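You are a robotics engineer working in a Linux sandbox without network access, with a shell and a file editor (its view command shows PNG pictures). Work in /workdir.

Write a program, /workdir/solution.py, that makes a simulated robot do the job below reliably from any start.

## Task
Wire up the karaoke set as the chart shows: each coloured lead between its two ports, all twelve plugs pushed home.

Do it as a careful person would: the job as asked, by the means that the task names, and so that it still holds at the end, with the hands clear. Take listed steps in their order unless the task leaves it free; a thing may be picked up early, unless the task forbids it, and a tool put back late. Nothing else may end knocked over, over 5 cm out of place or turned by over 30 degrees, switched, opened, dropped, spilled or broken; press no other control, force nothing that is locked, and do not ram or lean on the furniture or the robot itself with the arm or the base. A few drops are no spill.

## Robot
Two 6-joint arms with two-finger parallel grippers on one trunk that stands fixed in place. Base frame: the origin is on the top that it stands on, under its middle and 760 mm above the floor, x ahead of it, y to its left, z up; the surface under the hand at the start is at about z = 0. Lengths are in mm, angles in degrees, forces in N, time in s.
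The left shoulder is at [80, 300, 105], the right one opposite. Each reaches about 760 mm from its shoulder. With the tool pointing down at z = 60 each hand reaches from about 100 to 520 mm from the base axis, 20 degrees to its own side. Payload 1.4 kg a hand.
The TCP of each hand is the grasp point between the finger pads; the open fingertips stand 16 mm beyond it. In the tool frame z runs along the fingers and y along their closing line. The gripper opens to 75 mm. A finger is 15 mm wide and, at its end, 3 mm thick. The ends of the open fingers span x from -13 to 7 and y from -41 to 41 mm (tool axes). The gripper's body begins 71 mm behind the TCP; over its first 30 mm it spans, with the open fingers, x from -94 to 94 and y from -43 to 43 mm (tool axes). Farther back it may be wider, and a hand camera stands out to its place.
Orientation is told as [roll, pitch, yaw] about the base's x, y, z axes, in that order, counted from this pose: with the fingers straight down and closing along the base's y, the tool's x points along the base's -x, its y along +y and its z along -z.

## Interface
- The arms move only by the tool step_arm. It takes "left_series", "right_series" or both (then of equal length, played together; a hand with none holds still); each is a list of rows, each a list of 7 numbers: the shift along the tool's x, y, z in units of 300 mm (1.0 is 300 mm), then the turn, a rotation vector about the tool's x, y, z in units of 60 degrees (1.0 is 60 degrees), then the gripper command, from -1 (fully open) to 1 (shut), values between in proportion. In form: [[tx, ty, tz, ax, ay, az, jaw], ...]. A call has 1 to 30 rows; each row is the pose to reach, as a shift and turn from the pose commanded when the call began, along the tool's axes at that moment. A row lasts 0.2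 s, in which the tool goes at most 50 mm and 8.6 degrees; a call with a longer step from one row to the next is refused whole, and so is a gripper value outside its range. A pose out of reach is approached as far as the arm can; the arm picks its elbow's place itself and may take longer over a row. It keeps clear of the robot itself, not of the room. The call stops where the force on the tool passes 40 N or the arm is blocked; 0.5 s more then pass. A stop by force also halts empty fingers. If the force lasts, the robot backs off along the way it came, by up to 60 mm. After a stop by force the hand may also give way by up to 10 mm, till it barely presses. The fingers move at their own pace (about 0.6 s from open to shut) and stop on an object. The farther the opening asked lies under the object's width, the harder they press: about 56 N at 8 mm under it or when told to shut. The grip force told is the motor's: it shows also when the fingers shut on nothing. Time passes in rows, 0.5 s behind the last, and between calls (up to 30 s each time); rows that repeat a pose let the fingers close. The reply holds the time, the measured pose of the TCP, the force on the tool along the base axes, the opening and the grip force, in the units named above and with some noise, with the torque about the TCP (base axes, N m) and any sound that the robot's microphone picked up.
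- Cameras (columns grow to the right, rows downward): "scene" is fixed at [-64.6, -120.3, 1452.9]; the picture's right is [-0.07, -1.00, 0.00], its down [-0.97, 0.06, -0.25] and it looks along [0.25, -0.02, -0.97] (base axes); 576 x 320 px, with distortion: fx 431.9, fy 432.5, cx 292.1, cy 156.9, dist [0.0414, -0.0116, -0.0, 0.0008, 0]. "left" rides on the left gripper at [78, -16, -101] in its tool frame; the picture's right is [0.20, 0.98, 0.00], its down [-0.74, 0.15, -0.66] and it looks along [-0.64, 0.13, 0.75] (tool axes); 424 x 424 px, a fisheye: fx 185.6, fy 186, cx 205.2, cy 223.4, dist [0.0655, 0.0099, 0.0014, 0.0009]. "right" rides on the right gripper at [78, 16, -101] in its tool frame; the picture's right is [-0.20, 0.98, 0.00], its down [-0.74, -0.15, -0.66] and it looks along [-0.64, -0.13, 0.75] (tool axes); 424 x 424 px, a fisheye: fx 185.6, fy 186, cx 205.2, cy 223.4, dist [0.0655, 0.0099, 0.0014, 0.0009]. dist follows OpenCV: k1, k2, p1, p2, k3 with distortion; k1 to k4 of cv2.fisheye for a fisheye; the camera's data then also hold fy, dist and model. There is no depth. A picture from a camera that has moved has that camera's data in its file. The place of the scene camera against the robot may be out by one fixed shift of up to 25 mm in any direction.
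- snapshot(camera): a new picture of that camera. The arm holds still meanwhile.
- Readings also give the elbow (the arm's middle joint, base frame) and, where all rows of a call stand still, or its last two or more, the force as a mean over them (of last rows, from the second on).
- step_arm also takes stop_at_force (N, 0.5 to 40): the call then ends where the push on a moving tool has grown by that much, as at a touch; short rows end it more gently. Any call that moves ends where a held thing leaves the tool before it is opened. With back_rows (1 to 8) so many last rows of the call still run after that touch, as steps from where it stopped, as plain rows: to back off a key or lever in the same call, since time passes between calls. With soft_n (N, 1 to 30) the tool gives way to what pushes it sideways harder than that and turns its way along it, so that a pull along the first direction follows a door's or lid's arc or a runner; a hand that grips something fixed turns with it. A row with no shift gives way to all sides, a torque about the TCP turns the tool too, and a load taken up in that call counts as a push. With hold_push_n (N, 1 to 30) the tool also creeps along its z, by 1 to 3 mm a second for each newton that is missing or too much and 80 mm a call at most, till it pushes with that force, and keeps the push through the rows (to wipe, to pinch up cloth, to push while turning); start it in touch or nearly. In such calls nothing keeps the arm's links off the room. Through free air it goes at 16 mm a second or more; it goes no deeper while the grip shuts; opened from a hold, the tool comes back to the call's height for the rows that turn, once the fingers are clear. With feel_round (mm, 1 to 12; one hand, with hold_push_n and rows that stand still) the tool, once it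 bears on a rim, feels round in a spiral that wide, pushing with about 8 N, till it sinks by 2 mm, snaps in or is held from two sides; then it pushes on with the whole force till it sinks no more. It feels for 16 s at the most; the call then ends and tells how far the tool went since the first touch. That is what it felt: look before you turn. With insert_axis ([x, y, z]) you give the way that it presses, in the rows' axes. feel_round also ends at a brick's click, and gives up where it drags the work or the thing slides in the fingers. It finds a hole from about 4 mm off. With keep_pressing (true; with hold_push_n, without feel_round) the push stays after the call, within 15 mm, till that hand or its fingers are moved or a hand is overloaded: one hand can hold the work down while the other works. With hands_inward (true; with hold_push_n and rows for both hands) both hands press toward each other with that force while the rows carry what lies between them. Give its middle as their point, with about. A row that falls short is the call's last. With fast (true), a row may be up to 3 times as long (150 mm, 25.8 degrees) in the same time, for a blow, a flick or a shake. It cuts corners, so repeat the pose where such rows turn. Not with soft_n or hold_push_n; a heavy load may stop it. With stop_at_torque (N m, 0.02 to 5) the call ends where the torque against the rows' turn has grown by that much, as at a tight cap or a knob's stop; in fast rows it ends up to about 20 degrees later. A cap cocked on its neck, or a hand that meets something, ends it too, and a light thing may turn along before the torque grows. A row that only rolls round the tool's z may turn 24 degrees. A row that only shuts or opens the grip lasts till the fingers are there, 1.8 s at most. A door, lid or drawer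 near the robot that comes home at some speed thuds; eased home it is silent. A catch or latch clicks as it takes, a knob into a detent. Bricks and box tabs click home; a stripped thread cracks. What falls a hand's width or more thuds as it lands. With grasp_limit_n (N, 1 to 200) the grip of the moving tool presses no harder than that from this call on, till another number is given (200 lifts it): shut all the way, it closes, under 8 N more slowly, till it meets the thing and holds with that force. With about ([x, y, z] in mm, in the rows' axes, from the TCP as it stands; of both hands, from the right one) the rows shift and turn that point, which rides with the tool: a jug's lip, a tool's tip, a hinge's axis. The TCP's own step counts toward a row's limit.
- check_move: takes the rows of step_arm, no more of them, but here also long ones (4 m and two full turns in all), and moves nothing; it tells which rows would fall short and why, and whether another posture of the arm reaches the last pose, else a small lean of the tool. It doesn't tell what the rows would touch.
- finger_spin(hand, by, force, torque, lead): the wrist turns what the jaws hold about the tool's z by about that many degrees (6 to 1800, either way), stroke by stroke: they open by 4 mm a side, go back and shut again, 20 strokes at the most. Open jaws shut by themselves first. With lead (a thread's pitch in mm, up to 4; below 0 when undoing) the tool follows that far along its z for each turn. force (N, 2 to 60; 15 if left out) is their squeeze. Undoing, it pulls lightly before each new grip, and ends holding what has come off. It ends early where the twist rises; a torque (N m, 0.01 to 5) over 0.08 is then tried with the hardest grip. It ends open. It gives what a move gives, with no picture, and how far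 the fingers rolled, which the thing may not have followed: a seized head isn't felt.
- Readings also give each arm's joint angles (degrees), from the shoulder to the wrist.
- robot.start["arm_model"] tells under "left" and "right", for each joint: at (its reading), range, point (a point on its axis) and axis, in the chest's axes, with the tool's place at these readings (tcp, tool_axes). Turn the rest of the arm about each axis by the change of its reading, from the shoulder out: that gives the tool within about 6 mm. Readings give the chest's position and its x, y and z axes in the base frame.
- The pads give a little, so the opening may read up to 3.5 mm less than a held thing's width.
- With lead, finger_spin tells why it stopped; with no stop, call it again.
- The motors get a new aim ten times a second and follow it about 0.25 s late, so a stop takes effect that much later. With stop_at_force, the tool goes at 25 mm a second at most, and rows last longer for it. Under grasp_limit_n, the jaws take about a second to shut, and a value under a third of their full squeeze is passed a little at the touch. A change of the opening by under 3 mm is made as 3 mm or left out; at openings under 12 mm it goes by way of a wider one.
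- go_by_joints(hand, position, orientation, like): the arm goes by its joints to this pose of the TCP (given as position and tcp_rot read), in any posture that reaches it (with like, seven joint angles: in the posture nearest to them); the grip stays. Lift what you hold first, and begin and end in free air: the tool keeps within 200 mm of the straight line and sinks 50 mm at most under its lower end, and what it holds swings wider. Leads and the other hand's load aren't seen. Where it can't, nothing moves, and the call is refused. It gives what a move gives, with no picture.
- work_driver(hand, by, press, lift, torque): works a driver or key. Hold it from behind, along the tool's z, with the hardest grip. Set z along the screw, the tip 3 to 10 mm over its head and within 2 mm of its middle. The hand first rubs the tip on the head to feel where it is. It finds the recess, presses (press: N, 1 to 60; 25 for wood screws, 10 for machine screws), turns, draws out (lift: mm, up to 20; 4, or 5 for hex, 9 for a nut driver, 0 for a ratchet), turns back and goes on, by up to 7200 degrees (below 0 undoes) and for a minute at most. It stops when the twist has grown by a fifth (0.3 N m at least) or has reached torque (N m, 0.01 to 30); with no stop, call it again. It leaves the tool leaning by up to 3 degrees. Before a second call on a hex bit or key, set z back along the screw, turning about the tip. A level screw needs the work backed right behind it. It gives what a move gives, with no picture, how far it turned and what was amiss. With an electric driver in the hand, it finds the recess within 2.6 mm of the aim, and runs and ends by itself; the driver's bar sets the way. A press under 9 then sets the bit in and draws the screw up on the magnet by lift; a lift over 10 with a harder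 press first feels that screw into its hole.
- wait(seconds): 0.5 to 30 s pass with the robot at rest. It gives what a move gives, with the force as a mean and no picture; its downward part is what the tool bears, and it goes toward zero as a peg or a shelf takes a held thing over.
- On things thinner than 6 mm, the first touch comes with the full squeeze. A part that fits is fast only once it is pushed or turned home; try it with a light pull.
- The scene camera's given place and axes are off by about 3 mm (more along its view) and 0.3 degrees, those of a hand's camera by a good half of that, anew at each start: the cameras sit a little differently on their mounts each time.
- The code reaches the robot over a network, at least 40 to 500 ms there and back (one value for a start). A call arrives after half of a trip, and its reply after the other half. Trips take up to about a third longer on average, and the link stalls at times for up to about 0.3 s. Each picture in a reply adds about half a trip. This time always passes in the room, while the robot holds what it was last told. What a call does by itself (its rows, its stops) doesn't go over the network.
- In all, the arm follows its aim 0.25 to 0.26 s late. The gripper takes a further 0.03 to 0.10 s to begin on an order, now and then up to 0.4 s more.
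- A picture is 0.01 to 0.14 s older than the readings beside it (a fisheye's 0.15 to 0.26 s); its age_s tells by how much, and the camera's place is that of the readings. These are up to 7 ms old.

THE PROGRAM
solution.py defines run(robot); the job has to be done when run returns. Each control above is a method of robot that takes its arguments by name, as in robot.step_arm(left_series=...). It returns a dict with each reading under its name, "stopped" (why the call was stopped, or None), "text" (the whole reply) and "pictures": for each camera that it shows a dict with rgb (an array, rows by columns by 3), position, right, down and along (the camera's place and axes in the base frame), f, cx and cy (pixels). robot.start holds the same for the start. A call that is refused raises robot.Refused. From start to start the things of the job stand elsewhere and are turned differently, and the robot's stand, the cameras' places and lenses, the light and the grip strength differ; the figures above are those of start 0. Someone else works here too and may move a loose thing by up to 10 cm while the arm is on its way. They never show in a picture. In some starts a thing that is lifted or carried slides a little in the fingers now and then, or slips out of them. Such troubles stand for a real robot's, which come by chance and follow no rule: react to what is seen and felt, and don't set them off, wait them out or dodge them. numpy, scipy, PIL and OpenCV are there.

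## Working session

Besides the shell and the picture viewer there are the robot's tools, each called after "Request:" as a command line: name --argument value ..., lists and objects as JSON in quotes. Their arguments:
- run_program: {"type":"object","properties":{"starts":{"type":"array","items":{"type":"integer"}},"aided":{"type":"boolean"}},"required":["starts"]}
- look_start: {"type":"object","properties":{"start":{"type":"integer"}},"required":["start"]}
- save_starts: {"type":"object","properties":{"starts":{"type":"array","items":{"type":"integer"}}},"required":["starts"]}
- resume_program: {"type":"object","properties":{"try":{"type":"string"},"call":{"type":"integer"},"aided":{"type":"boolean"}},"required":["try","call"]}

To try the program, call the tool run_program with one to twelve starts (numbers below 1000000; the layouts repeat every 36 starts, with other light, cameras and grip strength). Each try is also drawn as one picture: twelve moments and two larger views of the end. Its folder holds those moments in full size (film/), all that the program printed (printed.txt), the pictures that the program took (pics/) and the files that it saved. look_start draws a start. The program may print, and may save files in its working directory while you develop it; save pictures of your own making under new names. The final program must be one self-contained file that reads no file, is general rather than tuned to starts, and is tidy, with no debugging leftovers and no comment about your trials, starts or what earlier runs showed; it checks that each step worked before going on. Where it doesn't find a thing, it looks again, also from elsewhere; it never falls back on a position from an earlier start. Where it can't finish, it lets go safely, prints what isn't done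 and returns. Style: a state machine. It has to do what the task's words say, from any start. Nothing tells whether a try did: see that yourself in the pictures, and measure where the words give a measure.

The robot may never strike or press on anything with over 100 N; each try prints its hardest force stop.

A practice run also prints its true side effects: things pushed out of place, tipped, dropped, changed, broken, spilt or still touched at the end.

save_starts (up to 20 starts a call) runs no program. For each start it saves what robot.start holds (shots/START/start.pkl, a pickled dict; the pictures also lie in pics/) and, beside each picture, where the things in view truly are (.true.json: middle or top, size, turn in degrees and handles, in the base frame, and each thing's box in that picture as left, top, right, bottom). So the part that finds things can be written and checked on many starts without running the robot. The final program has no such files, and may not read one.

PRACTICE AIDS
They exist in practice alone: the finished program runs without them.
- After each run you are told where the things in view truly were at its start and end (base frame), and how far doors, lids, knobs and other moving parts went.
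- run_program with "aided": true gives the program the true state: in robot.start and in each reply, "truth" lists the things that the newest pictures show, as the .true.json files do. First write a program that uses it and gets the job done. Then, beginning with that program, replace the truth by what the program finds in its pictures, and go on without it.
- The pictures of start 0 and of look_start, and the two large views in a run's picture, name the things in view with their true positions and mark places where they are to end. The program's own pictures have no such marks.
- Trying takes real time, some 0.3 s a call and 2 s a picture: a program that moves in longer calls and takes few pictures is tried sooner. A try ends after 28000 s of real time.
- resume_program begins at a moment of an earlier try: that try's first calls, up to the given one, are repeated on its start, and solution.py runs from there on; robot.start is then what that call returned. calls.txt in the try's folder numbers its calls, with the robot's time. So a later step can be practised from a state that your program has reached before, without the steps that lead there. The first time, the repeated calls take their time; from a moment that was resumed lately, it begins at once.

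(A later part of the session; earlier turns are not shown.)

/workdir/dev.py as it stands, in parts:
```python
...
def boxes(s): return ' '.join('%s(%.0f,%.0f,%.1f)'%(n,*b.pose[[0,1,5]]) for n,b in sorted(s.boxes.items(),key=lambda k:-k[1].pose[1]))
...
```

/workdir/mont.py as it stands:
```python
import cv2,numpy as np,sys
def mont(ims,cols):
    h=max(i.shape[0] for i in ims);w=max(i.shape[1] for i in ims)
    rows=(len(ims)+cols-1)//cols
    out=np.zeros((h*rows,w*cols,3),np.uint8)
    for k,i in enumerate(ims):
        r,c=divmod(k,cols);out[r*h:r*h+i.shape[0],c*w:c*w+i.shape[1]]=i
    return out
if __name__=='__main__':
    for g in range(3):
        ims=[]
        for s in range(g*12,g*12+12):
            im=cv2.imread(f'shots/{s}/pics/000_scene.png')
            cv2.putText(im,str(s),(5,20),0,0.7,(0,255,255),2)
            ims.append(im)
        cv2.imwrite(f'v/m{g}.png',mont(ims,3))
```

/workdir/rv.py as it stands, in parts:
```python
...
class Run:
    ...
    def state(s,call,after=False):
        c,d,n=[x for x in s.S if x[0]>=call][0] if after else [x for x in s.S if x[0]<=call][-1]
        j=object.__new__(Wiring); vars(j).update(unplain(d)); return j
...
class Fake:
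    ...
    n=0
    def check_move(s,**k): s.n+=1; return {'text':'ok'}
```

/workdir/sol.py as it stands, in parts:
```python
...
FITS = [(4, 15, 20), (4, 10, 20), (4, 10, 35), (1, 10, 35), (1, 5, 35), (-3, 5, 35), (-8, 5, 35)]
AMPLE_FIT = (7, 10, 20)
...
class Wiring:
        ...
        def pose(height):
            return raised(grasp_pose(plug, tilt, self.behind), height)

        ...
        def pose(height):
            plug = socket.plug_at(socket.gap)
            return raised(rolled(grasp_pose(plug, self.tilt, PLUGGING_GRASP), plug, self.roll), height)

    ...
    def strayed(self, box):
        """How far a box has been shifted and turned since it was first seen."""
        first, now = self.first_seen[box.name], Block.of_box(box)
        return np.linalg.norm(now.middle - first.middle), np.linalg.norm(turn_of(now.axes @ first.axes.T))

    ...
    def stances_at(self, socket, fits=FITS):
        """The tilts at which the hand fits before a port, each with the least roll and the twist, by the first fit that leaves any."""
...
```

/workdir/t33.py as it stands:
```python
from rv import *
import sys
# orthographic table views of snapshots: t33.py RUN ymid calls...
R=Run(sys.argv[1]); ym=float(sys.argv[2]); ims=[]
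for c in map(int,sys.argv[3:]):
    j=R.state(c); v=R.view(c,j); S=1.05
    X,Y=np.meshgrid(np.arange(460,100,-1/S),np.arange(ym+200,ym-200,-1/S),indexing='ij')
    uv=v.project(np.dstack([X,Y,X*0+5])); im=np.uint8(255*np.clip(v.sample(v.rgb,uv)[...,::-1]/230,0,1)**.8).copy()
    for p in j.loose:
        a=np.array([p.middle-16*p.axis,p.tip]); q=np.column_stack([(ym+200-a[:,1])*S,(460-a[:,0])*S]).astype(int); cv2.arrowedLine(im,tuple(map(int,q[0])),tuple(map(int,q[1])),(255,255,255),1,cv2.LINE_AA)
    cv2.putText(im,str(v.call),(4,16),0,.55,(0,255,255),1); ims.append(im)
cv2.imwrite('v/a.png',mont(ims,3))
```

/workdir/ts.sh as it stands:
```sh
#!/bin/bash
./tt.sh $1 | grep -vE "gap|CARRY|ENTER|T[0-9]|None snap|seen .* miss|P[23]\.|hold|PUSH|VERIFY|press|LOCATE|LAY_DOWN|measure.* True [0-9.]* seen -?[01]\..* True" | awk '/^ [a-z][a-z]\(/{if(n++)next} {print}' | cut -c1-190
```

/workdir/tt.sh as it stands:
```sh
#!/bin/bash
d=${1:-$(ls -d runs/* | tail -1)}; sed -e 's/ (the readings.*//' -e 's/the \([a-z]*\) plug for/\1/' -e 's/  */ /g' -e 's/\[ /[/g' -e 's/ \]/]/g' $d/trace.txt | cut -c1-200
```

Request:
run_program --starts '[91,45,59,47]'

```text
start 91: the program ran to its end; ended at 1496 s after 1698 calls; force stops 0; side effects: none; picture: runs/049_start91/film.png
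truly, at the start (base frame, mm): blue lead middle [208.0, 409.0, 3.0]; blue plug middle [294.0, 180.0, 8.0], turned -98.0 degrees; blue plug middle [331.0, 619.0, 8.0], turned -94.0 degrees; yellow lead middle [201.0, 405.0, 4.0]; yellow plug middle [288.0, 227.0, 7.0], turned -91.0 degrees; yellow plug middle [288.0, 573.0, 8.0], turned -96.0 degrees; green lead middle [228.0, 423.0, 3.0]; green plug middle [272.0, 276.0, 8.0], turned -102.0 degrees; green plug middle [329.0, 540.0, 8.0], turned -102.0 degrees; purple lead middle [203.0, -115.0, 4.0]; purple plug middle [268.0, 20.0, 6.0], turned -89.0 degrees; purple plug middle [273.0, -250.0, 6.0], turned -91.0 degrees; red lead middle [201.0, -102.0, 4.0]; red plug middle [282.0, 75.0, 6.0], turned -89.0 degrees; red plug middle [282.0, -280.0, 6.0], turned -92.0 degrees; orange lead middle [125.0, -93.0, 3.0]
truly, at the end (base frame, mm): blue lead middle [245.0, 409.0, 9.0]; blue plug middle [351.0, 250.0, 30.0], turned -90.0 degrees; blue plug middle [432.0, 535.0, 30.0], turned -90.0 degrees; yellow lead middle [213.0, 290.0, 9.0]; yellow plug middle [286.0, 225.0, 8.0], turned -37.0 degrees; yellow plug middle [359.0, 412.0, 30.0], turned -94.0 degrees; green lead middle [251.0, 265.0, 17.0]; green plug middle [352.0, 169.0, 30.0], turned -89.0 degrees; green plug middle [354.0, 353.0, 30.0], turned -95.0 degrees; purple lead middle [289.0, 17.0, 12.0]; purple plug middle [344.0, 130.0, 30.0], turned -90.0 degrees; purple plug middle [398.0, -46.0, 6.0], turned -53.0 degrees; red lead middle [347.0, -6.0, 15.0]; red plug middle [344.0, 90.0, 30.0], turned -90.0 degrees; red plug middle [556.0, -23.0, 30.0], turned -82.0 degrees; orange lead middle [252.0, -97.0, 10.0]
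While at 'locate': no way to lay the yellow plug for MIXER MIC 1 elsewhere
While at 'locate': no way to lay the yellow plug for MIXER MIC 1 elsewhere
While at 'locate': no way to lay the yellow plug for MIXER MIC 1 elsewhere
While at 'locate': no way to lay the yellow plug for MIXER MIC 1 elsewhere
While at 'locate': no way to lay the yellow plug for MIXER MIC 1 elsewhere
While at 'locate': no way to lay the yellow plug for MIXER MIC 1 elsewhere
While at 'locate': no way to lay the yellow plug for MIXER MIC 1 elsewhere
While at 'locate': no way to lay the yellow plug for MIXER MIC 1 elsewhere
While at 'locate': no way to lay the yellow plug for MIXER MIC 1 elsewhere
While at 'locate': no way to lay the yellow plug for MIXER MIC 1 elsewhere
While at 'locate': the hand has no room to push the purple plug for MUSIC L in
While at 'locate': the hand has no room to push the purple plug for MUSIC L in
While at 'locate': the hand has no room to push the purple plug for MUSIC L in
While at 'locate': the hand has no room to push the purple plug for MUSIC L in
While at 'locate': the hand has no room to push the purple plug for MUSIC L in
While at 'locate': the hand has no room to push the purple plug for MUSIC L in
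Not done: the yellow plug for MIXER MIC 1 is not plugged in.
Not done: the purple plug for MUSIC L is not plugged in.

start 45: the program ran to its end; ended at 1490 s after 748 calls; force stops 0; side effects: none; picture: runs/049_start45/film.png
truly, at the start (base frame, mm): blue lead middle [181.0, 116.0, 3.0]; blue plug middle [262.0, -114.0, 8.0], turned -96.0 degrees; blue plug middle [306.0, 324.0, 8.0], turned -96.0 degrees; yellow lead middle [221.0, 111.0, 3.0]; yellow plug middle [286.0, -75.0, 8.0], turned -96.0 degrees; yellow plug middle [327.0, 277.0, 8.0], turned -97.0 degrees; green lead middle [206.0, 106.0, 5.0]; green plug middle [274.0, -28.0, 8.0], turned -91.0 degrees; green plug middle [291.0, 233.0, 8.0], turned -95.0 degrees; purple lead middle [219.0, -403.0, 2.0]; purple plug middle [298.0, -275.0, 6.0], turned -96.0 degrees; purple plug middle [271.0, -544.0, 6.0], turned -96.0 degrees; red lead middle [175.0, -397.0, 2.0]; red plug middle [256.0, -220.0, 6.0], turned -90.0 degrees; red plug middle [255.0, -575.0, 6.0], turned -90.0 degrees; orange lead middle [145.0, -393.0, 3.0]
truly, at the end (base frame, mm): blue lead middle [243.0, 104.0, 9.0]; blue plug middle [352.0, -50.0, 30.0], turned -90.0 degrees; blue plug middle [432.0, 236.0, 30.0], turned -90.0 degrees; yellow lead middle [252.0, 35.0, 12.0]; yellow plug middle [352.0, -90.0, 30.0], turned -90.0 degrees; yellow plug middle [401.0, 112.0, 30.0], turned -88.0 degrees; green lead middle [276.0, -33.0, 19.0]; green plug middle [352.0, -130.0, 30.0], turned -90.0 degrees; green plug middle [403.0, 52.0, 30.0], turned -88.0 degrees; purple lead middle [359.0, -262.0, 28.0]; purple plug middle [344.0, -170.0, 30.0], turned -90.0 degrees; purple plug middle [524.0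, -303.0, 30.0], turned -73.0 degrees; red lead middle [340.0, -323.0, 12.0]; red plug middle [344.0, -210.0, 30.0], turned -90.0 degrees; red plug middle [541.0, -360.0, 30.0], turned -74.0 degrees; orange lead middle [267.0, -395.0, 10.0]

start 59: the program ran to its end; ended at 1560 s after 847 calls; force stops 0; side effects: none; picture: runs/049_start59/film.png
truly, at the start (base frame, mm): blue lead middle [183.0, 114.0, 3.0]; blue plug middle [284.0, -107.0, 8.0], turned -91.0 degrees; blue plug middle [290.0, 333.0, 8.0], turned -91.0 degrees; yellow lead middle [209.0, 101.0, 3.0]; yellow plug middle [299.0, -74.0, 8.0], turned -89.0 degrees; yellow plug middle [285.0, 280.0, 8.0], turned -89.0 degrees; green lead middle [202.0, 116.0, 4.0]; green plug middle [252.0, -27.0, 8.0], turned -99.0 degrees; green plug middle [303.0, 233.0, 7.0], turned -101.0 degrees; purple lead middle [187.0, -399.0, 2.0]; purple plug middle [245.0, -260.0, 6.0], turned -87.0 degrees; purple plug middle [261.0, -530.0, 6.0], turned -87.0 degrees; red lead middle [149.0, -393.0, 2.0]; red plug middle [242.0, -221.0, 6.0], turned -94.0 degrees; red plug middle [216.0, -575.0, 6.0], turned -94.0 degrees; orange lead middle [126.0, -378.0, 3.0]
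truly, at the end (base frame, mm): blue lead middle [248.0, 123.0, 9.0]; blue plug middle [353.0, -48.0, 30.0], turned -90.0 degrees; blue plug middle [432.0, 236.0, 30.0], turned -91.0 degrees; yellow lead middle [261.0, 22.0, 13.0]; yellow plug middle [352.0, -88.0, 30.0], turned -90.0 degrees; yellow plug middle [426.0, 107.0, 30.0], turned -93.0 degrees; green lead middle [288.0, -28.0, 17.0]; green plug middle [352.0, -128.0, 30.0], turned -90.0 degrees; green plug middle [423.0, 48.0, 30.0], turned -93.0 degrees; purple lead middle [359.0, -263.0, 29.0]; purple plug middle [344.0, -168.0, 30.0], turned -90.0 degrees; purple plug middle [522.0, -310.0, 30.0], turned -73.0 degrees; red lead middle [359.0, -352.0, 12.0]; red plug middle [344.0, -208.0, 30.0], turned -90.0 degrees; red plug middle [538.0, -368.0, 30.0], turned 106.0 degrees; orange lead middle [243.0, -400.0, 10.0]

start 47: the program ran to its end; ended at 1680 s after 997 calls; force stops 0; side effects: none; picture: runs/049_start47/film.png
truly, at the start (base frame, mm): blue lead middle [223.0, 58.0, 3.0]; blue plug middle [294.0, -165.0, 8.0], turned -95.0 degrees; blue plug middle [352.0, 271.0, 8.0], turned -94.0 degrees; yellow lead middle [211.0, 38.0, 6.0]; yellow plug middle [301.0, -131.0, 7.0], turned -85.0 degrees; yellow plug middle [292.0, 226.0, 8.0], turned -82.0 degrees; green lead middle [202.0, 28.0, 5.0]; green plug middle [288.0, -96.0, 7.0], turned -83.0 degrees; green plug middle [276.0, 150.0, 8.0], turned -98.0 degrees; purple lead middle [198.0, -460.0, 2.0]; purple plug middle [258.0, -322.0, 6.0], turned -88.0 degrees; purple plug middle [269.0, -592.0, 6.0], turned -88.0 degrees; red lead middle [190.0, -446.0, 2.0]; red plug middle [276.0, -270.0, 6.0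], turned -92.0 degrees; red plug middle [266.0, -625.0, 6.0], turned -92.0 degrees; orange lead middle [120.0, -438.0, 3.0]
truly, at the end (base frame, mm): blue lead middle [275.0, 71.0, 9.0]; blue plug middle [352.0, -100.0, 30.0], turned -90.0 degrees; blue plug middle [431.0, 186.0, 30.0], turned -91.0 degrees; yellow lead middle [284.0, -1.0, 15.0]; yellow plug middle [352.0, -140.0, 30.0], turned -90.0 degrees; yellow plug middle [420.0, 56.0, 30.0], turned -90.0 degrees; green lead middle [288.0, -73.0, 20.0]; green plug middle [351.0, -180.0, 30.0], turned -90.0 degrees; green plug middle [419.0, -3.0, 30.0], turned -91.0 degrees; purple lead middle [346.0, -311.0, 25.0]; purple plug middle [343.0, -219.0, 30.0], turned -91.0 degrees; purple plug middle [509.0, -370.0, 30.0], turned -89.0 degrees; red lead middle [315.0, -372.0, 14.0]; red plug middle [343.0, -259.0, 30.0], turned -91.0 degrees; red plug middle [509.0, -429.0, 30.0], turned -90.0 degrees; orange lead middle [251.0, -452.0, 9.0]
```

```bash
cd /workdir; ./ts.sh runs/049_start91 | awk '!s[$0]++' | head -150
```

```text
 0 SURVEY None None
 34 PEER None None
 39 TAKE_STOCK None None
 39 LEFT(433,536,0.8) MICS(360,383,-3.7) MIXER(357,150,1.0) MUSIC(536,46,-12.7) RIGHT(455,-237,-4.4) 
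 bl(319,620,-4) ye(276,573,-5) gr(317,541,-12) gr(261,276,-12) ye(278,225,-4) bl(283,181,-8) or(222,124,0) re(282,74,2) pu(269,18,1) pu(274,-253,-2) re(284,-283,-4) or(219,-319,-1)
 39 MAKE_ROOM red MUSIC R left
 59 LEFT(433,536,0.8) MICS(360,383,-3.7) MIXER(357,150,1.0) MUSIC(540,25,-5.3) RIGHT(455,-237,-4.4) 
 59 MAKE_ROOM red MUSIC R left
 63 note MUSIC True [540.2 25.2 27.4 -5.3] [543.7 34.7 29.7 -0.3 -0.4 -6.1]
 79 LEFT(433,536,0.8) MICS(360,383,-3.7) MIXER(357,150,1.0) MUSIC(555,18,3.4) RIGHT(455,-237,-4.4) 
 79 MAKE_ROOM red MUSIC R left
 83 LEFT(433,536,0.8) MICS(360,383,-3.7) MIXER(357,150,1.0) MUSIC(557,20,3.3) RIGHT(455,-237,-4.4) 
 83 MAKE_ROOM purple MUSIC L left
 103 LEFT(433,536,0.8) MICS(360,383,-3.7) MIXER(357,150,1.0) MUSIC(565,8,9.0) RIGHT(455,-237,-4.4) 
 103 MAKE_ROOM purple MUSIC L left
 107 note MUSIC True [565.4 7.9 27. 9.] [569.1 11. 32.7 -0.1 -0.4 8.7]
 107 LEFT(433,536,0.8) MICS(360,383,-3.7) MIXER(357,150,1.0) MUSIC(569,11,8.7) RIGHT(455,-237,-4.4) 
 111 PICK red MIXER MUSIC R left tilt 46 0 15 8.0 [280.7 73.7 5.4 -1.5 2.] spot None
 149 PICK orange MIXER OUT R left tilt 46 0 15 8.0 [221.8 123.8 7.2 -0.4 -0.7] spot None
 191 PICK purple MIXER MUSIC L left tilt 46 0 15 8.0 [266.8 18.8 4.9 -2.4 -0.8] spot None
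 276 PICK green MIXER MIC 2 left tilt 10 0 15 -7 [260.3 276.8 6.5 -1.3 -11.3] spot [280. 408.8]
 369 TROUBLE no way to lay yellow MIXER MIC 1 elsewhere
 369 RECOVER yellow MIXER MIC 1 left
 446 TROUBLE no way to lay yellow MIXER MIC 1 elsewhere
 446 RECOVER yellow MIXER MIC 1 left
 523 TROUBLE no way to lay yellow MIXER MIC 1 elsewhere
 523 RECOVER yellow MIXER MIC 1 left
 600 TROUBLE no way to lay yellow MIXER MIC 1 elsewhere
 600 RECOVER yellow MIXER MIC 1 left
 677 TROUBLE no way to lay yellow MIXER MIC 1 elsewhere
 677 RECOVER yellow MIXER MIC 1 left
 754 TROUBLE no way to lay yellow MIXER MIC 1 elsewhere
 754 RECOVER yellow MIXER MIC 1 left
 831 TROUBLE no way to lay yellow MIXER MIC 1 elsewhere
 831 RECOVER yellow MIXER MIC 1 left
 908 TROUBLE no way to lay yellow MIXER MIC 1 elsewhere
 908 RECOVER yellow MIXER MIC 1 left
 985 TROUBLE no way to lay yellow MIXER MIC 1 elsewhere
 985 RECOVER yellow MIXER MIC 1 left
1062 TROUBLE no way to lay yellow MIXER MIC 1 elsewhere
1062 RECOVER yellow MIXER MIC 1 left
1067 PICK blue MIXER OUT L left tilt 46 0 15 8.0 [282.9 179.8 7.2 -0.4 -8.3] spot None
1111 PICK green MIXER MIC 2 left tilt 46 0 15 8.0 [276.5 404.6 6.9 -1.5 27.8] spot None
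1165 TROUBLE the hand has no room to push purple MUSIC L in
1165 RECOVER purple MUSIC L right
1169 TROUBLE the hand has no room to push purple MUSIC L in
1169 RECOVER purple MUSIC L right
1182 PICK purple MUSIC L right tilt 20 0 15 0 [279.8 -164. 5.4 -1.2 -26.1] spot [370. -44.]
1201 PICK red MUSIC R right tilt 46 5 15 8.0 [276.3 -264.3 4.8 -1.7 -12.8] spot None
1237 note MUSIC True [570. 10.1 30.6 8.3] [560.2 13.4 32.1 0.2 -0.1 8.7]
1415 PICK orange RIGHT IN right tilt -15 0 15 0 [217.6 -315.9 6. -2. -4.2] spot [310. -339.9]
1434 PICK orange RIGHT IN right tilt 46 0 15 8.0 [311.6 -336.5 6.2 -2.9 3.] spot None
1488 PICK yellow MICS A left tilt 20 0 15 0 [276.4 594.4 7.3 -0.8 8.8] spot [340. 546.4]
1507 PICK green MICS B left tilt 46 0 15 8.0 [291.6 445.3 6.7 -2.4 9.8] spot None
1553 PICK yellow MICS A left tilt 46 0 15 8.0 [336.1 548.7 6.9 -1.5 -15.7] spot None
1597 PICK blue LEFT IN left tilt 46 0 15 8.0 [315.9 621.6 7.5 -0.3 -12.] spot None
1644 SEARCH purple MUSIC L right
1649 LEFT(434,536,-0.5) MICS(361,382,-3.8) MIXER(358,150,1.6) MUSIC(560,13,8.7) RIGHT(456,-240,-3.8) 
1654 TROUBLE the hand has no room to push purple MUSIC L in
1654 RECOVER purple MUSIC L right
1658 TROUBLE the hand has no room to push purple MUSIC L in
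1658 RECOVER purple MUSIC L right
1662 TROUBLE the hand has no room to push purple MUSIC L in
1662 RECOVER purple MUSIC L right
1666 TROUBLE the hand has no room to push purple MUSIC L in
1666 RECOVER purple MUSIC L right
1695 FINISH orange RIGHT IN right
1698 LEFT(434,536,-0.5) MICS(361,383,-4.0) MIXER(357,148,1.3) MUSIC(562,11,7.9) RIGHT(456,-239,-4.1) 
1698 real time 3711
```

View /workdir/runs/049_start91/film.png

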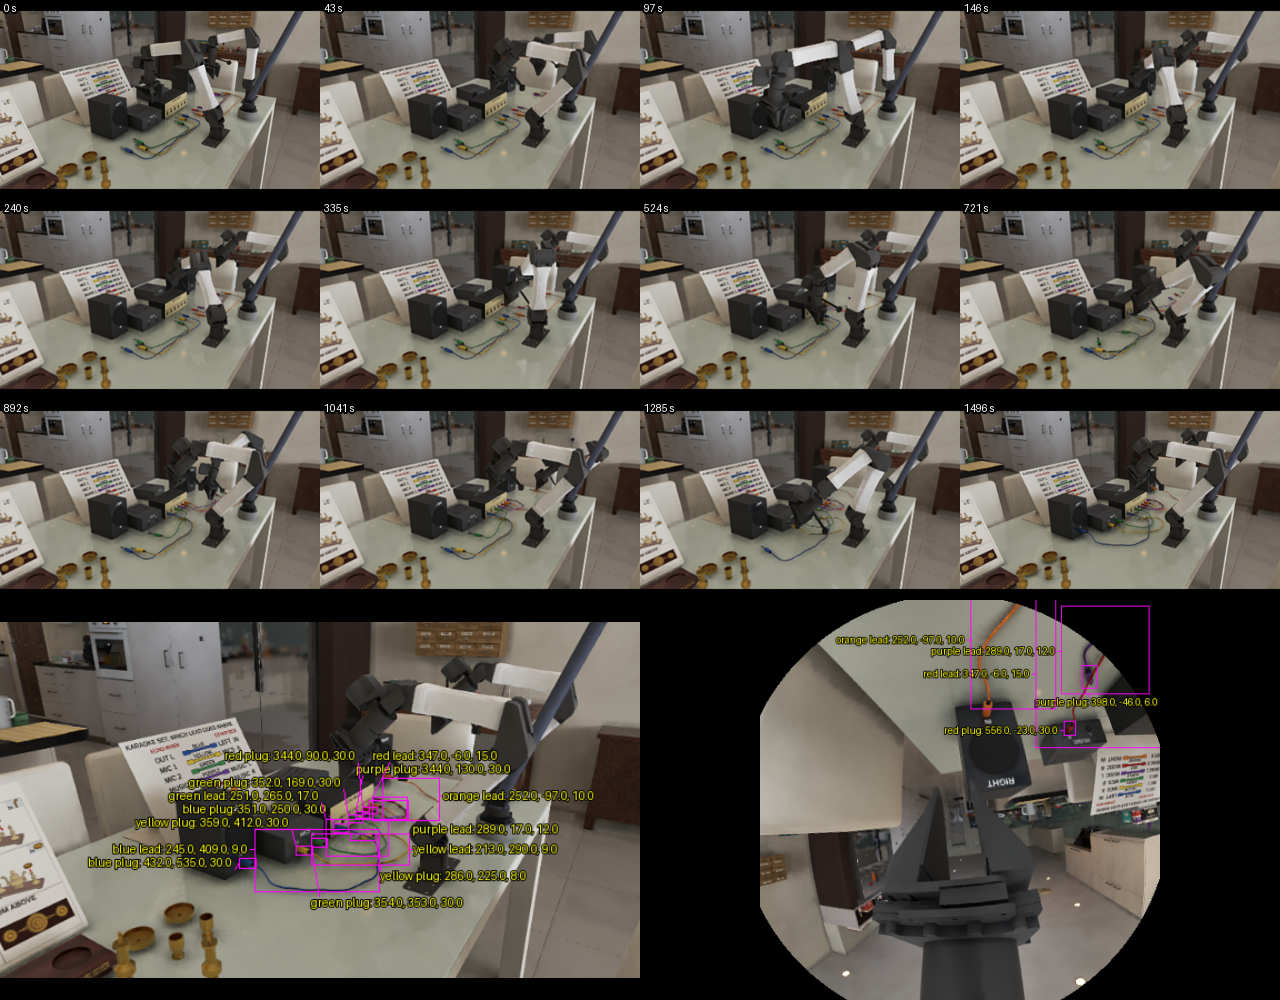

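```bash
cd /workdir && cat > t58.py <<'E'
from rv import *
R=Run('049_start91')
for c,d,n in R.S:
    if 270<c<380: print(c,n)
j=R.state(369)
print([ (p.colour,p.pose) for p in j.loose], j.sweep and (j.sweep[0].colour,j.sweep[0].pose,j.sweep[1].pose,j.sweep[2]))
print({n:b.pose for n,b in j.boxes.items()})
for i in range(290,370):
    n,k,o=R.L[i]
    if n=='check_move': print(i,o['text'][:230].replace('\n',' '))
    else: print(i,n)
E
python t58.py | cut -c1-300 | head -70; python t33.py 049_start91 350 296
```

```text
276 pick
284 lay_down
290 choose
290 locate
369 recover
370 choose
370 locate
[('red', array([ 283.6, -283. ,    5.4,   -1.8,   -3.6])), ('orange', array([ 219. , -318.7,    7. ,   -0.6,   -0.9])), ('yellow', array([277.3, 226. ,   6.9,  -1.9,  -1. ])), ('yellow', array([272.5, 578.9,   7.7,   0.6, -10.8])), ('green', array([274.7, 405.4,   7.4,  -0.7,  27.7])), ('green', arr
{'MIXER': array([358.2, 150.1,  29.5,   0.6,  -0.3,   1.5]), 'LEFT': array([432.6, 536.4,  30. ,   0. ,   0. ,   0.8]), 'MICS': array([360.1, 382.6,  30. ,   0. ,   0. ,  -3.7]), 'RIGHT': array([ 455.4, -237.5,   30. ,    0. ,    0. ,   -4.4]), 'MUSIC': array([569.1,  11. ,  32.7,  -0.1,  -0.4,   8.
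290 step_arm
291 every row is in reach
292 step_arm
293 snapshot
294 left hand would fall short: row 4, 5 (row 4: the arm would meet the robot's body; short by 15.0 mm and 0.0 degrees; no clear posture reaches the last pose from here; it does with the tool turned by [0.0, 15.0, -1.0] degrees about 
295 left hand would fall short: row 4, 5 (row 4: the arm would meet the robot's body; short by 4.0 mm and 0.0 degrees; no clear posture reaches the last pose from here; it does with the tool turned by [-8.0, 10.0, -8.0] degrees about 
296 left hand would fall short: row 5 (row 5: the arm would meet the robot's body; short by 18.0 mm and 0.0 degrees; no clear posture reaches the last pose from here; it does with the tool turned by [-8.0, 10.0, -7.0] degrees about th
297 every row is in reach
298 every row is in reach
299 every row is in reach
300 left hand would fall short: row 3, 4, 5 (row 3: the arm would meet the robot's body; short by 17.0 mm and 0.0 degrees; no clear posture reaches the last pose from here; it does with the tool turned by [7.0, -10.0, 8.0] degrees abo
301 left hand would fall short: row 3, 4, 5 (row 3: the arm would meet the robot's body; short by 29.0 mm and 0.0 degrees; no clear posture reaches the last pose from here; it does with the tool turned by [15.0, 22.0, 14.0] degrees ab
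302 left hand would fall short: row 3, 4, 5 (row 3: the arm would meet the robot's body; short by 24.0 mm and 0.0 degrees; no clear posture reaches the last pose from here; it does with the tool turned by [15.0, 22.0, 14.0] degrees ab
303 left hand would fall short: row 3, 4, 5 (row 3: the arm would meet the robot's body; short by 39.0 mm and 0.0 degrees; no clear posture reaches the last pose from here; it does with the tool turned by [15.0, 22.0, 14.0] degrees ab
304 left hand would fall short: row 3, 4, 5 (row 3: the arm would meet the robot's body; short by 40.0 mm and 0.0 degrees; no clear posture reaches the last pose from here; it does with the tool turned by [15.0, 22.0, 14.0] degrees ab
305 left hand would fall short: row 3, 4, 5 (row 3: the arm would meet the robot's body; short by 30.0 mm and 0.0 degrees; no clear posture reaches the last pose from here; it does with the tool turned by [7.0, 11.0, 7.0] degrees abou
306 left hand would fall short: row 3, 4, 5 (row 3: the arm would meet the robot's body; short by 52.0 mm and 0.0 degrees; no clear posture reaches the last pose from here; it does with the tool turned by [15.0, 22.0, 14.0] degrees ab
307 left hand would fall short: row 3, 4, 5 (row 3: the arm would meet the robot's body; short by 44.0 mm and 0.0 degrees; no clear posture reaches the last pose from here; it does with the tool turned by [15.0, 22.0, 14.0] degrees ab
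308 left hand would fall short: row 4, 5 (row 4: the arm would meet the robot's body; short by 15.0 mm and 0.0 degrees; no clear posture reaches the last pose from here; it does with the tool turned by [0.0, 15.0, -1.0] degrees about 
309 left hand would fall short: row 3, 4, 5 (row 3: the arm would meet the robot's body; short by 31.0 mm and 0.0 degrees; no clear posture reaches the last pose from here; it does with the tool turned by [10.0, 0.0, 11.0] degrees abo
310 left hand would fall short: row 4, 5 (row 4: the arm would meet the robot's body; short by 15.0 mm and 0.0 degrees; no clear posture reaches the last pose from here; it does with the tool turned by [0.0, 15.0, -1.0] degrees about 
311 left hand would fall short: row 3, 4, 5 (row 3: the arm would meet the robot's body; short by 58.0 mm and 0.0 degrees; no clear posture reaches the last pose from here; it does with the tool turned by [15.0, 22.0, 14.0] degrees ab
312 left hand would fall short: row 4, 5 (row 4: the arm would meet the robot's body; short by 14.0 mm and 0.0 degrees; no clear posture reaches the last pose from here; it does with the tool turned by [0.0, 15.0, -1.0] degrees about 
313 left hand would fall short: row 3, 4, 5 (row 3: the arm would meet the robot's body; short by 45.0 mm and 0.0 degrees; no clear posture reaches the last pose from here; it does with the tool turned by [15.0, 22.0, 14.0] degrees ab
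314 left hand would fall short: row 4, 5 (row 4: the arm would meet the robot's body; short by 15.0 mm and 0.0 degrees; no clear posture reaches the last pose from here; it does with the tool turned by [0.0, 15.0, -1.0] degrees about 
315 left hand would fall short: row 3, 4, 5 (row 3: the arm would meet the robot's body; short by 10.0 mm and 0.0 degrees; no clear posture reaches the last pose from here; it does with the tool turned by [0.0, 30.0, -2.0] degrees abo
316 left hand would fall short: row 3, 4, 5 (row 3: the arm would meet the robot's body; short by 31.0 mm and 0.0 degrees; no clear posture reaches the last pose from here; it does with the tool turned by [10.0, 0.0, 11.0] degrees abo
317 left hand would fall short: row 3, 4, 5 (row 3: the arm would meet the robot's body; short by 59.0 mm and 0.0 degrees; no clear posture reaches the last pose from here)
318 left hand would fall short: row 3, 4, 5 (row 3: the arm would meet the robot's body; short by 44.0 mm and 0.0 degrees; no clear posture reaches the last pose from here; it does with the tool turned by [20.0, 1.0, 22.0] degrees abo
319 left hand would fall short: row 4, 5 (row 4: the arm would meet the robot's body; short by 17.0 mm and 0.0 degrees; no clear posture reaches the last pose from here; it does with the tool turned by [7.0, -10.0, 8.0] degrees about 
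320 left hand would fall short: row 3, 4, 5 (row 3: the arm would meet the robot's body; short by 17.0 mm and 0.0 degrees; no clear posture reaches the last pose from here; it does with the tool turned by [15.0, 22.0, 14.0] degrees ab
321 left hand would fall short: row 4, 5 (row 4: the arm would meet the robot's body; short by 15.0 mm and 0.0 degrees; no clear posture reaches the last pose from here; it does with the tool turned by [8.0, 11.0, 7.0] degrees about t
322 left hand would fall short: row 3, 4, 5 (row 3: the arm would meet the robot's body; short by 30.0 mm and 0.0 degrees; no clear posture reaches the last pose from here; it does with the tool turned by [-7.0, -11.0, -7.0] degrees a
323 left hand would fall short: row 4, 5 (row 4: the arm would meet the robot's body; short by 17.0 mm and 0.0 degrees; no clear posture reaches the last pose from here; it does with the tool turned by [7.0, -10.0, 8.0] degrees about 
324 left hand would fall short: row 3, 4, 5 (row 3: the arm would meet the robot's body; short by 59.0 mm and 0.0 degrees; no clear posture reaches the last pose from here)
325 left hand would fall short: row 3, 4, 5 (row 3: the arm would meet the robot's body; short by 44.0 mm and 0.0 degrees; no clear posture reaches the last pose from here; it does with the tool turned by [20.0, 1.0, 22.0] degrees abo
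326 left hand would fall short: row 4, 5 (row 4: the arm would meet the robot's body; short by 17.0 mm and 0.0 degrees; no clear posture reaches the last pose from here; it does with the tool turned by [0.0, 30.0, -2.0] degrees about 
327 left hand would fall short: row 4, 5 (row 4: the arm would meet the robot's body; short by 16.0 mm and 0.0 degrees; no clear posture reaches the last pose from here; it does with the tool turned by [8.0, 11.0, 7.0] degrees about t
328 left hand would fall short: row 4, 5 (row 4: the arm would meet the robot's body; short by 17.0 mm and 0.0 degrees; no clear posture reaches the last pose from here; it does with the tool turned by [0.0, 30.0, -2.0] degrees about 
329 left hand would fall short: row 3, 4, 5 (row 3: the arm would meet the robot's body; short by 27.0 mm and 0.0 degrees; no clear posture reaches the last pose from here; it does with the tool turned by [-7.0, 10.0, -8.0] degrees ab
330 left hand would fall short: row 3, 4, 5 (row 3: the arm would meet the robot's body; short by 58.0 mm and 0.0 degrees; no clear posture reaches the last pose from here; it does with the tool turned by [20.0, 1.0, 22.0] degrees abo
331 left hand would fall short: row 3, 4, 5 (row 3: the arm would meet the robot's body; short by 40.0 mm and 0.0 degrees; no clear posture reaches the last pose from here; it does with the tool turned by [-7.0, -11.0, -7.0] degrees a
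332 left hand would fall short: row 3, 4, 5 (row 3: the arm would meet the robot's body; short by 53.0 mm and 0.0 degrees; no clear posture reaches the last pose from here; it does with the tool turned by [-14.0, 21.0, -17.0] degrees 
333 left hand would fall short: row 3, 4, 5 (row 3: the arm would meet the robot's body; short by 22.0 mm and 0.0 degrees; another posture of the arm reaches the last pose)
334 left hand would fall short: row 3, 4, 5 (row 3: the arm would meet the robot's body; short by 34.0 mm and 0.0 degrees; no clear posture reaches the last pose from here; it does with the tool turned by [-14.0, 21.0, -17.0] degrees 
335 left hand would fall short: row 3, 4, 5 (row 3: the arm would meet the robot's body; short by 45.0 mm and 0.0 degrees; no clear posture reaches the last pose from here; it does with the tool turned by [-14.0, 21.0, -17.0] degrees 
336 left hand would fall short: row 3, 4, 5 (row 3: the arm would meet the robot's body; short by 13.0 mm and 0.0 degrees; no clear posture reaches the last pose from here; it does with the tool turned by [10.0, 0.0, 11.0] degrees abo
337 left hand would fall short: row 3, 4, 5 (row 3: the arm would meet the robot's body; short by 24.0 mm and 0.0 degrees; no clear posture reaches the last pose from here; it does with the tool turned by [-14.0, 21.0, -17.0] degrees 
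338 left hand would fall short: row 3, 4, 5 (row 3: the arm would meet the robot's body; short by 35.0 mm and 0.0 degrees; no clear posture reaches the last pose from here; it does with the tool turned by [-14.0, 21.0, -16.0] degrees 
339 left hand would fall short: row 3, 4, 5 (row 3: the arm would meet the robot's body; short by 3.0 mm and 0.0 degrees; no clear posture reaches the last pose from here; it does with the tool turned by [0.0, 15.0, -1.0] degrees abou
340 left hand would fall short: row 3, 4, 5 (row 3: the arm would meet the robot's body; short by 12.0 mm and 0.0 degrees; no clear posture reaches the last pose from here; it does with the tool turned by [-7.0, -11.0, -8.0] degrees a
341 left hand would fall short: row 5 (row 5: the arm would meet the robot's body; short by 17.0 mm and 0.0 degrees; no clear posture reaches the last pose from here; it does with the tool turned by [0.0, 15.0, -1.0] degrees about the
342 left hand would fall short: row 4, 5 (row 4: the arm would meet the robot's body; short by 15.0 mm and 0.0 degrees; no clear posture reaches the last pose from here; it does with the tool turned by [8.0, 11.0, 7.0] degrees about t
343 left hand would fall short: row 5 (row 5: the arm would meet the robot's body; short by 18.0 mm and 0.0 degrees; no clear posture reaches the last pose from here; it does with the tool turned by [0.0, 15.0, -1.0] degrees about the
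344 left hand would fall short: row 4, 5 (row 4: the arm would meet the robot's body; short by 13.0 mm and 0.0 degrees; no clear posture reaches the last pose from here; it does with the tool turned by [0.0, 15.0, -1.0] degrees about 
345 left hand would fall short: row 3, 4, 5 (row 3: the arm would meet the robot's body; short by 20.0 mm and 0.0 degrees; no clear posture reaches the last pose from here; it does with the tool turned by [-20.0, 0.0, -22.0] degrees a
346 every row is in reach
347 every row is in reach
348 left hand would fall short: row 3, 4, 5 (row 3: the arm would meet the robot's body; short by 18.0 mm and 0.0 degrees; no clear posture reaches the last pose from here; it does with the tool turned by [13.0, 27.0, -2.0] degrees ab
349 every row is in reach
350 every row is in reach
```

```bash
cd /workdir && python t58.py | sed -n '71,100p' | cut -c1-170; python - <<'E'
from rv import *
R=Run('049_start91')
j=R.state(369)
print([ (p.colour,p.pose[[0,1,4]]) for p in j.loose]); print(j.sweep and (j.sweep[0].colour,j.sweep[0].pose,j.sweep[1].pose,j.sweep[2]))
E
python t33.py 049_start91 330 293 | tail -1
```

```text
351 left hand would fall short: row 3, 4, 5 (row 3: the arm would meet the robot's body; short by 7.0 mm and 0.0 degrees; no clear posture reaches the last pose from here
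352 left hand would fall short: row 4, 5 (row 4: the arm would meet the robot's body; short by 18.0 mm and 0.0 degrees; no clear posture reaches the last pose from here; 
353 every row is in reach
354 every row is in reach
355 left hand would fall short: row 4, 5 (row 4: the arm would meet the robot's body; short by 14.0 mm and 0.0 degrees; no clear posture reaches the last pose from here; 
356 every row is in reach
357 every row is in reach
358 left hand would fall short: row 3, 4, 5 (row 3: the arm would meet the robot's body; short by 19.0 mm and 0.0 degrees; no clear posture reaches the last pose from her
359 every row is in reach
360 every row is in reach
361 left hand would fall short: row 3, 4, 5 (row 3: the arm would meet the robot's body; short by 9.0 mm and 0.0 degrees; no clear posture reaches the last pose from here
362 left hand would fall short: row 4, 5 (row 4: the arm would meet the robot's body; short by 20.0 mm and 0.0 degrees; no clear posture reaches the last pose from here; 
363 left hand would fall short: row 4, 5 (row 4: the arm would meet the robot's body; short by 20.0 mm and 0.0 degrees; no clear posture reaches the last pose from here; 
364 left hand would fall short: row 4, 5 (row 4: the arm would meet the robot's body; short by 15.0 mm and 0.0 degrees; no clear posture reaches the last pose from here; 
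365 left hand would fall short: row 4, 5 (row 4: the arm would meet the robot's body; short by 19.0 mm and 0.0 degrees; no clear posture reaches the last pose from here; 
366 left hand would fall short: row 4, 5 (row 4: the arm would meet the robot's body; short by 20.0 mm and 0.0 degrees; no clear posture reaches the last pose from here; 
367 left hand would fall short: row 5 (row 5: the arm would meet the robot's body; short by 22.0 mm and 0.0 degrees; another posture of the arm reaches the last pose)
368 left hand would fall short: row 4, 5 (row 4: the arm would meet the robot's body; short by 20.0 mm and 0.0 degrees; no clear posture reaches the last pose from here; 
369 left hand would fall short: row 4, 5 (row 4: the arm would meet the robot's body; short by 19.0 mm and 0.0 degrees; no clear posture reaches the last pose from here; 
[('red', array([ 283.6, -283. ,   -3.6])), ('orange', array([ 219. , -318.7,   -0.9])), ('yellow', array([277.3, 226. ,  -1. ])), ('yellow', array([272.5, 578.9, -10.8])), ('green', array([274.7, 405.4,  27.7])), ('green', array([314.1, 545.5,  -8.8])), ('blue', array([282.8, 180.1,  -8.3])), ('blue', array([318.6, 619.9,  -3.7])), ('purple', array([ 274.4, -252.7,   -1.7]))]
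None
```

View /workdir/v/a.png

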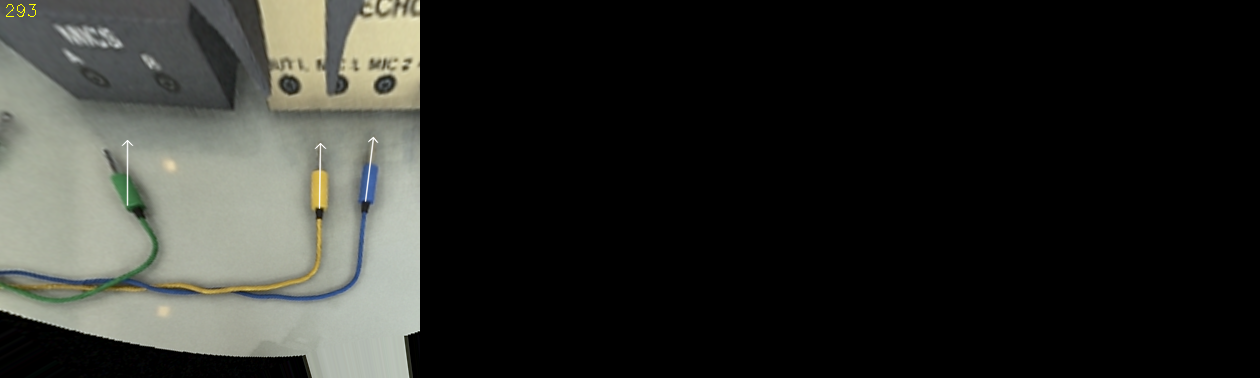

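```bash
cd /workdir && sed -n 1,75p src/30_faces.py | cut -c1-170; cat > t59.py <<'E'
from rv import *
R=Run('049_start91'); j=R.state(1165)
def setb(n,x,y,yaw): j.boxes[n].pose=np.array([x,y,30,0,0,yaw],float)
for a in j.arms: a.robot=Fake()
so=[s for s in j.sockets if s.box.name=='MUSIC']
FF=[AMPLE_FIT]+FITS+[(1,5,50),(-3,5,50),(-8,5,50)]
for side in (1,0):
  j.arm_for=lambda s,p=None:j.arms[side]
  print(j.arms[side].side)
  for pose in [(536,46,-12.7),(557,20,3.3),(569,11,8.7),(560,13,8.7),(560,0,8.7),(555,-5,10),(550,0,5),(545,0,0),(562,0,14)]:
    setb('MUSIC',*pose)
    out=[]
    for s in so:
        for f in FF:
            st=j.stances_at(s,[f])
            if st: out.append((f,st)); break
        else: out.append(None)
    print(pose,np.array(j.strayed(j.boxes['MUSIC'])),out[0],'|',out[1] and out[1][0])
E
python t59.py
```

```text
# ---------------------------------------------------------------- the boxes

# Capitals as pen strokes, 69 high: the width of each and its lines as x, y, x, y, ...
GLYPHS = {
    " ": (28, []),
    "1": (56, [[11, 52, 30, 65, 30, 5], [12, 5, 47, 5]]),
    "2": (56, [[10, 54, 18, 64, 37, 64, 44, 55, 42, 43, 10, 12, 10, 5, 46, 5]]),
    "A": (72, [[9, 0, 33, 69, 39, 69, 63, 0], [20, 23, 52, 23]]),
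    "B": (72, [[46, 36, 61, 28, 61, 13, 48, 6, 14, 6, 14, 63, 46, 63, 57, 57, 57, 44, 46, 36, 14, 36]]),
    "C": (72, [[60, 52, 51, 62, 30, 64, 15, 54, 11, 35, 15, 15, 30, 5, 51, 6, 62, 18]]),
    "E": (67, [[58, 6, 14, 6, 14, 63, 56, 63], [14, 35, 53, 35]]),
    "F": (61, [[14, 0, 14, 63, 52, 63], [14, 32, 51, 32]]),
    "G": (78, [[62, 53, 53, 63, 30, 64, 15, 54, 11, 35, 15, 15, 30, 5, 52, 5, 66, 13, 66, 31, 45, 31]]),
    "H": (72, [[14, 0, 14, 69], [58, 0, 58, 69], [14, 35, 58, 35]]),
    "I": (28, [[14, 0, 14, 69]]),
    "L": (61, [[14, 69, 14, 6, 53, 6]]),
    "M": (83, [[13, 0, 13, 69, 19, 69, 42, 2, 64, 69, 70, 69, 70, 0]]),
    "N": (72, [[13, 0, 13, 69, 17, 69, 55, 0, 59, 0, 59, 69]]),
    "O": (78, [[48, 64, 30, 64, 15, 54, 11, 35, 15, 15, 30, 5, 48, 5, 63, 15, 67, 35, 63, 54, 48, 64]]),
    "R": (72, [[14, 0, 14, 63, 48, 63, 60, 56, 60, 40, 48, 32, 14, 32], [42, 32, 62, 0]]),
    "S": (67, [[54, 54, 46, 64, 22, 64, 13, 55, 15, 43, 52, 28, 56, 16, 46, 5, 20, 5, 10, 16]]),
    "T": (61, [[7, 63, 54, 63], [30, 63, 30, 0]]),
    "U": (72, [[13, 69, 13, 20, 22, 6, 48, 6, 58, 20, 58, 69]]),
    "X": (67, [[9, 0, 57, 69], [58, 0, 10, 69]]),
}
PORT_HEIGHT = 30.0
ART_SCALE = 2
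ART_MARGIN = 20


def lettering(text):
    """The text in white on black, capitals 69 pixels high, the first row at the foot."""
    image = np.zeros((70, sum(GLYPHS[letter][0] for letter in text)), np.uint8)
    left = 0
    for letter in text:
        width, strokes = GLYPHS[letter]
        cv2.polylines(image, [np.int32(stroke).reshape(-1, 2) + [left, 0] for stroke in strokes], False, 255, 13)
        left += width
    return np.float32(image) / 255


class Panel:
    """What the front of a box looks like, in mm: a to the right and b up from the middle of its row of ports."""

    def __init__(self, half_width, foot, top, depth, ports, words, tones, cone=None):
        self.half_width, self.foot, self.top, self.depth = half_width, foot, top, depth
        self.ports, self.tones = {label: a for label, (a, _) in ports.items()}, tones
        self.pitch = np.diff(list(self.ports.values()))[:1]  # the step from port to port, if there are several
        self.corner = np.array([-round(half_width), round(foot)]) - ART_MARGIN
        size = (np.array([round(half_width), round(top)]) + ART_MARGIN - self.corner) * ART_SCALE + 1
        self.grid = np.dstack(np.meshgrid(*map(np.arange, size))) / ART_SCALE + self.corner
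        self.art = np.ones(size[::-1], np.float32)
        self.patches, self.edges = [], []
        for a, bore in ports.values():
            self._paint_disc((a, 0), 9, tones["socket"])
            self._paint_disc((a, 0), bore + 1.4, tones["ring"])
            self._paint_disc((a, 0), bore, tones["socket"] * 0.7)
            self.patches.append(((a, 0), (11, 11)))
        self.title = [self._paint_word(*word) for word in words][0]
        for a in np.linspace(12 - half_width, half_width - 12, round(half_width / 10)):
            self.edges += [((a, foot), (0, -1)), ((a, top), (0, 1))]
        for b in np.linspace(foot + 12, top - 12, round((top - foot) / 20)):
            self.edges += [((-half_width, b), (-1, 0)), ((half_width, b), (1, 0))]
        if cone:
            b, radius = cone
            self._paint_disc((0, b), radius, tones["cone"])
            for angle in np.radians(np.arange(0, 360, 30)):
                self.patches.append(((radius * math.cos(angle), b + radius * math.sin(angle)), (7, 7)))

    def _paint_disc(self, centre, radius, tone):
        inside = (radius - np.linalg.norm(self.grid - centre, axis=2)) * ART_SCALE + 0.5
        self.art += np.float32(np.clip(inside, 0, 1) * (tone - self.art))

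    def _paint_word(self, text, a, b, height):
        image, scale = np.pad(lettering(text), 20), 69 / height
right
(536, 46, -12.7) [0.2 0. ] None | None
(557, 20, 3.3) [24. 16.] None | (7, 10, 20)
(569, 11, 8.7) [35.7 21.4] ((-8, 5, 50), [(39, 40, 5), (42, 45, 5)]) | (7, 10, 20)
(560, 13, 8.7) [26.5 21.4] ((-8, 5, 50), [(39, 45, 5)]) | (7, 10, 20)
(560, 0, 8.7) [33.2 21.4] ((1, 5, 35), [(39, 35, 5)]) | (7, 10, 20)
(555, -5, 10) [32.2 22.7] ((1, 10, 35), [(39, 30, 10)]) | (7, 10, 20)
(550, 0, 5) [30.3 17.7] ((-8, 5, 50), [(39, 40, 5)]) | (7, 10, 20)
(545, 0, 0) [33.4 12.7] None | (7, 10, 20)
(562, 0, 14) [30.4 26.7] ((1, 10, 35), [(39, 25, 10)]) | (7, 10, 20)
left
(536, 46, -12.7) [0.2 0. ] None | None
(557, 20, 3.3) [24. 16.] ((-8, 5, 50), [(42, 40, 5), (39, 40, 5)]) | (7, 10, 20)
(569, 11, 8.7) [35.7 21.4] ((-3, 5, 35), [(46, 35, 5), (42, 35, 5), (39, 35, 5)]) | (7, 10, 20)
(560, 13, 8.7) [26.5 21.4] ((-3, 5, 35), [(39, 35, 5)]) | (7, 10, 20)
(560, 0, 8.7) [33.2 21.4] ((1, 10, 35), [(39, 30, 10), (42, 35, 10)]) | (7, 10, 20)
(555, -5, 10) [32.2 22.7] ((1, 10, 35), [(39, 30, 10)]) | (7, 10, 20)
(550, 0, 5) [30.3 17.7] ((-3, 5, 35), [(46, 35, 5), (42, 35, 5), (39, 35, 5)]) | (7, 10, 20)
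(545, 0, 0) [33.4 12.7] ((-8, 5, 35), [(39, 35, 5)]) | (7, 10, 20)
(562, 0, 14) [30.4 26.7] ((1, 10, 35), [(39, 25, 10)]) | (7, 10, 20)
```

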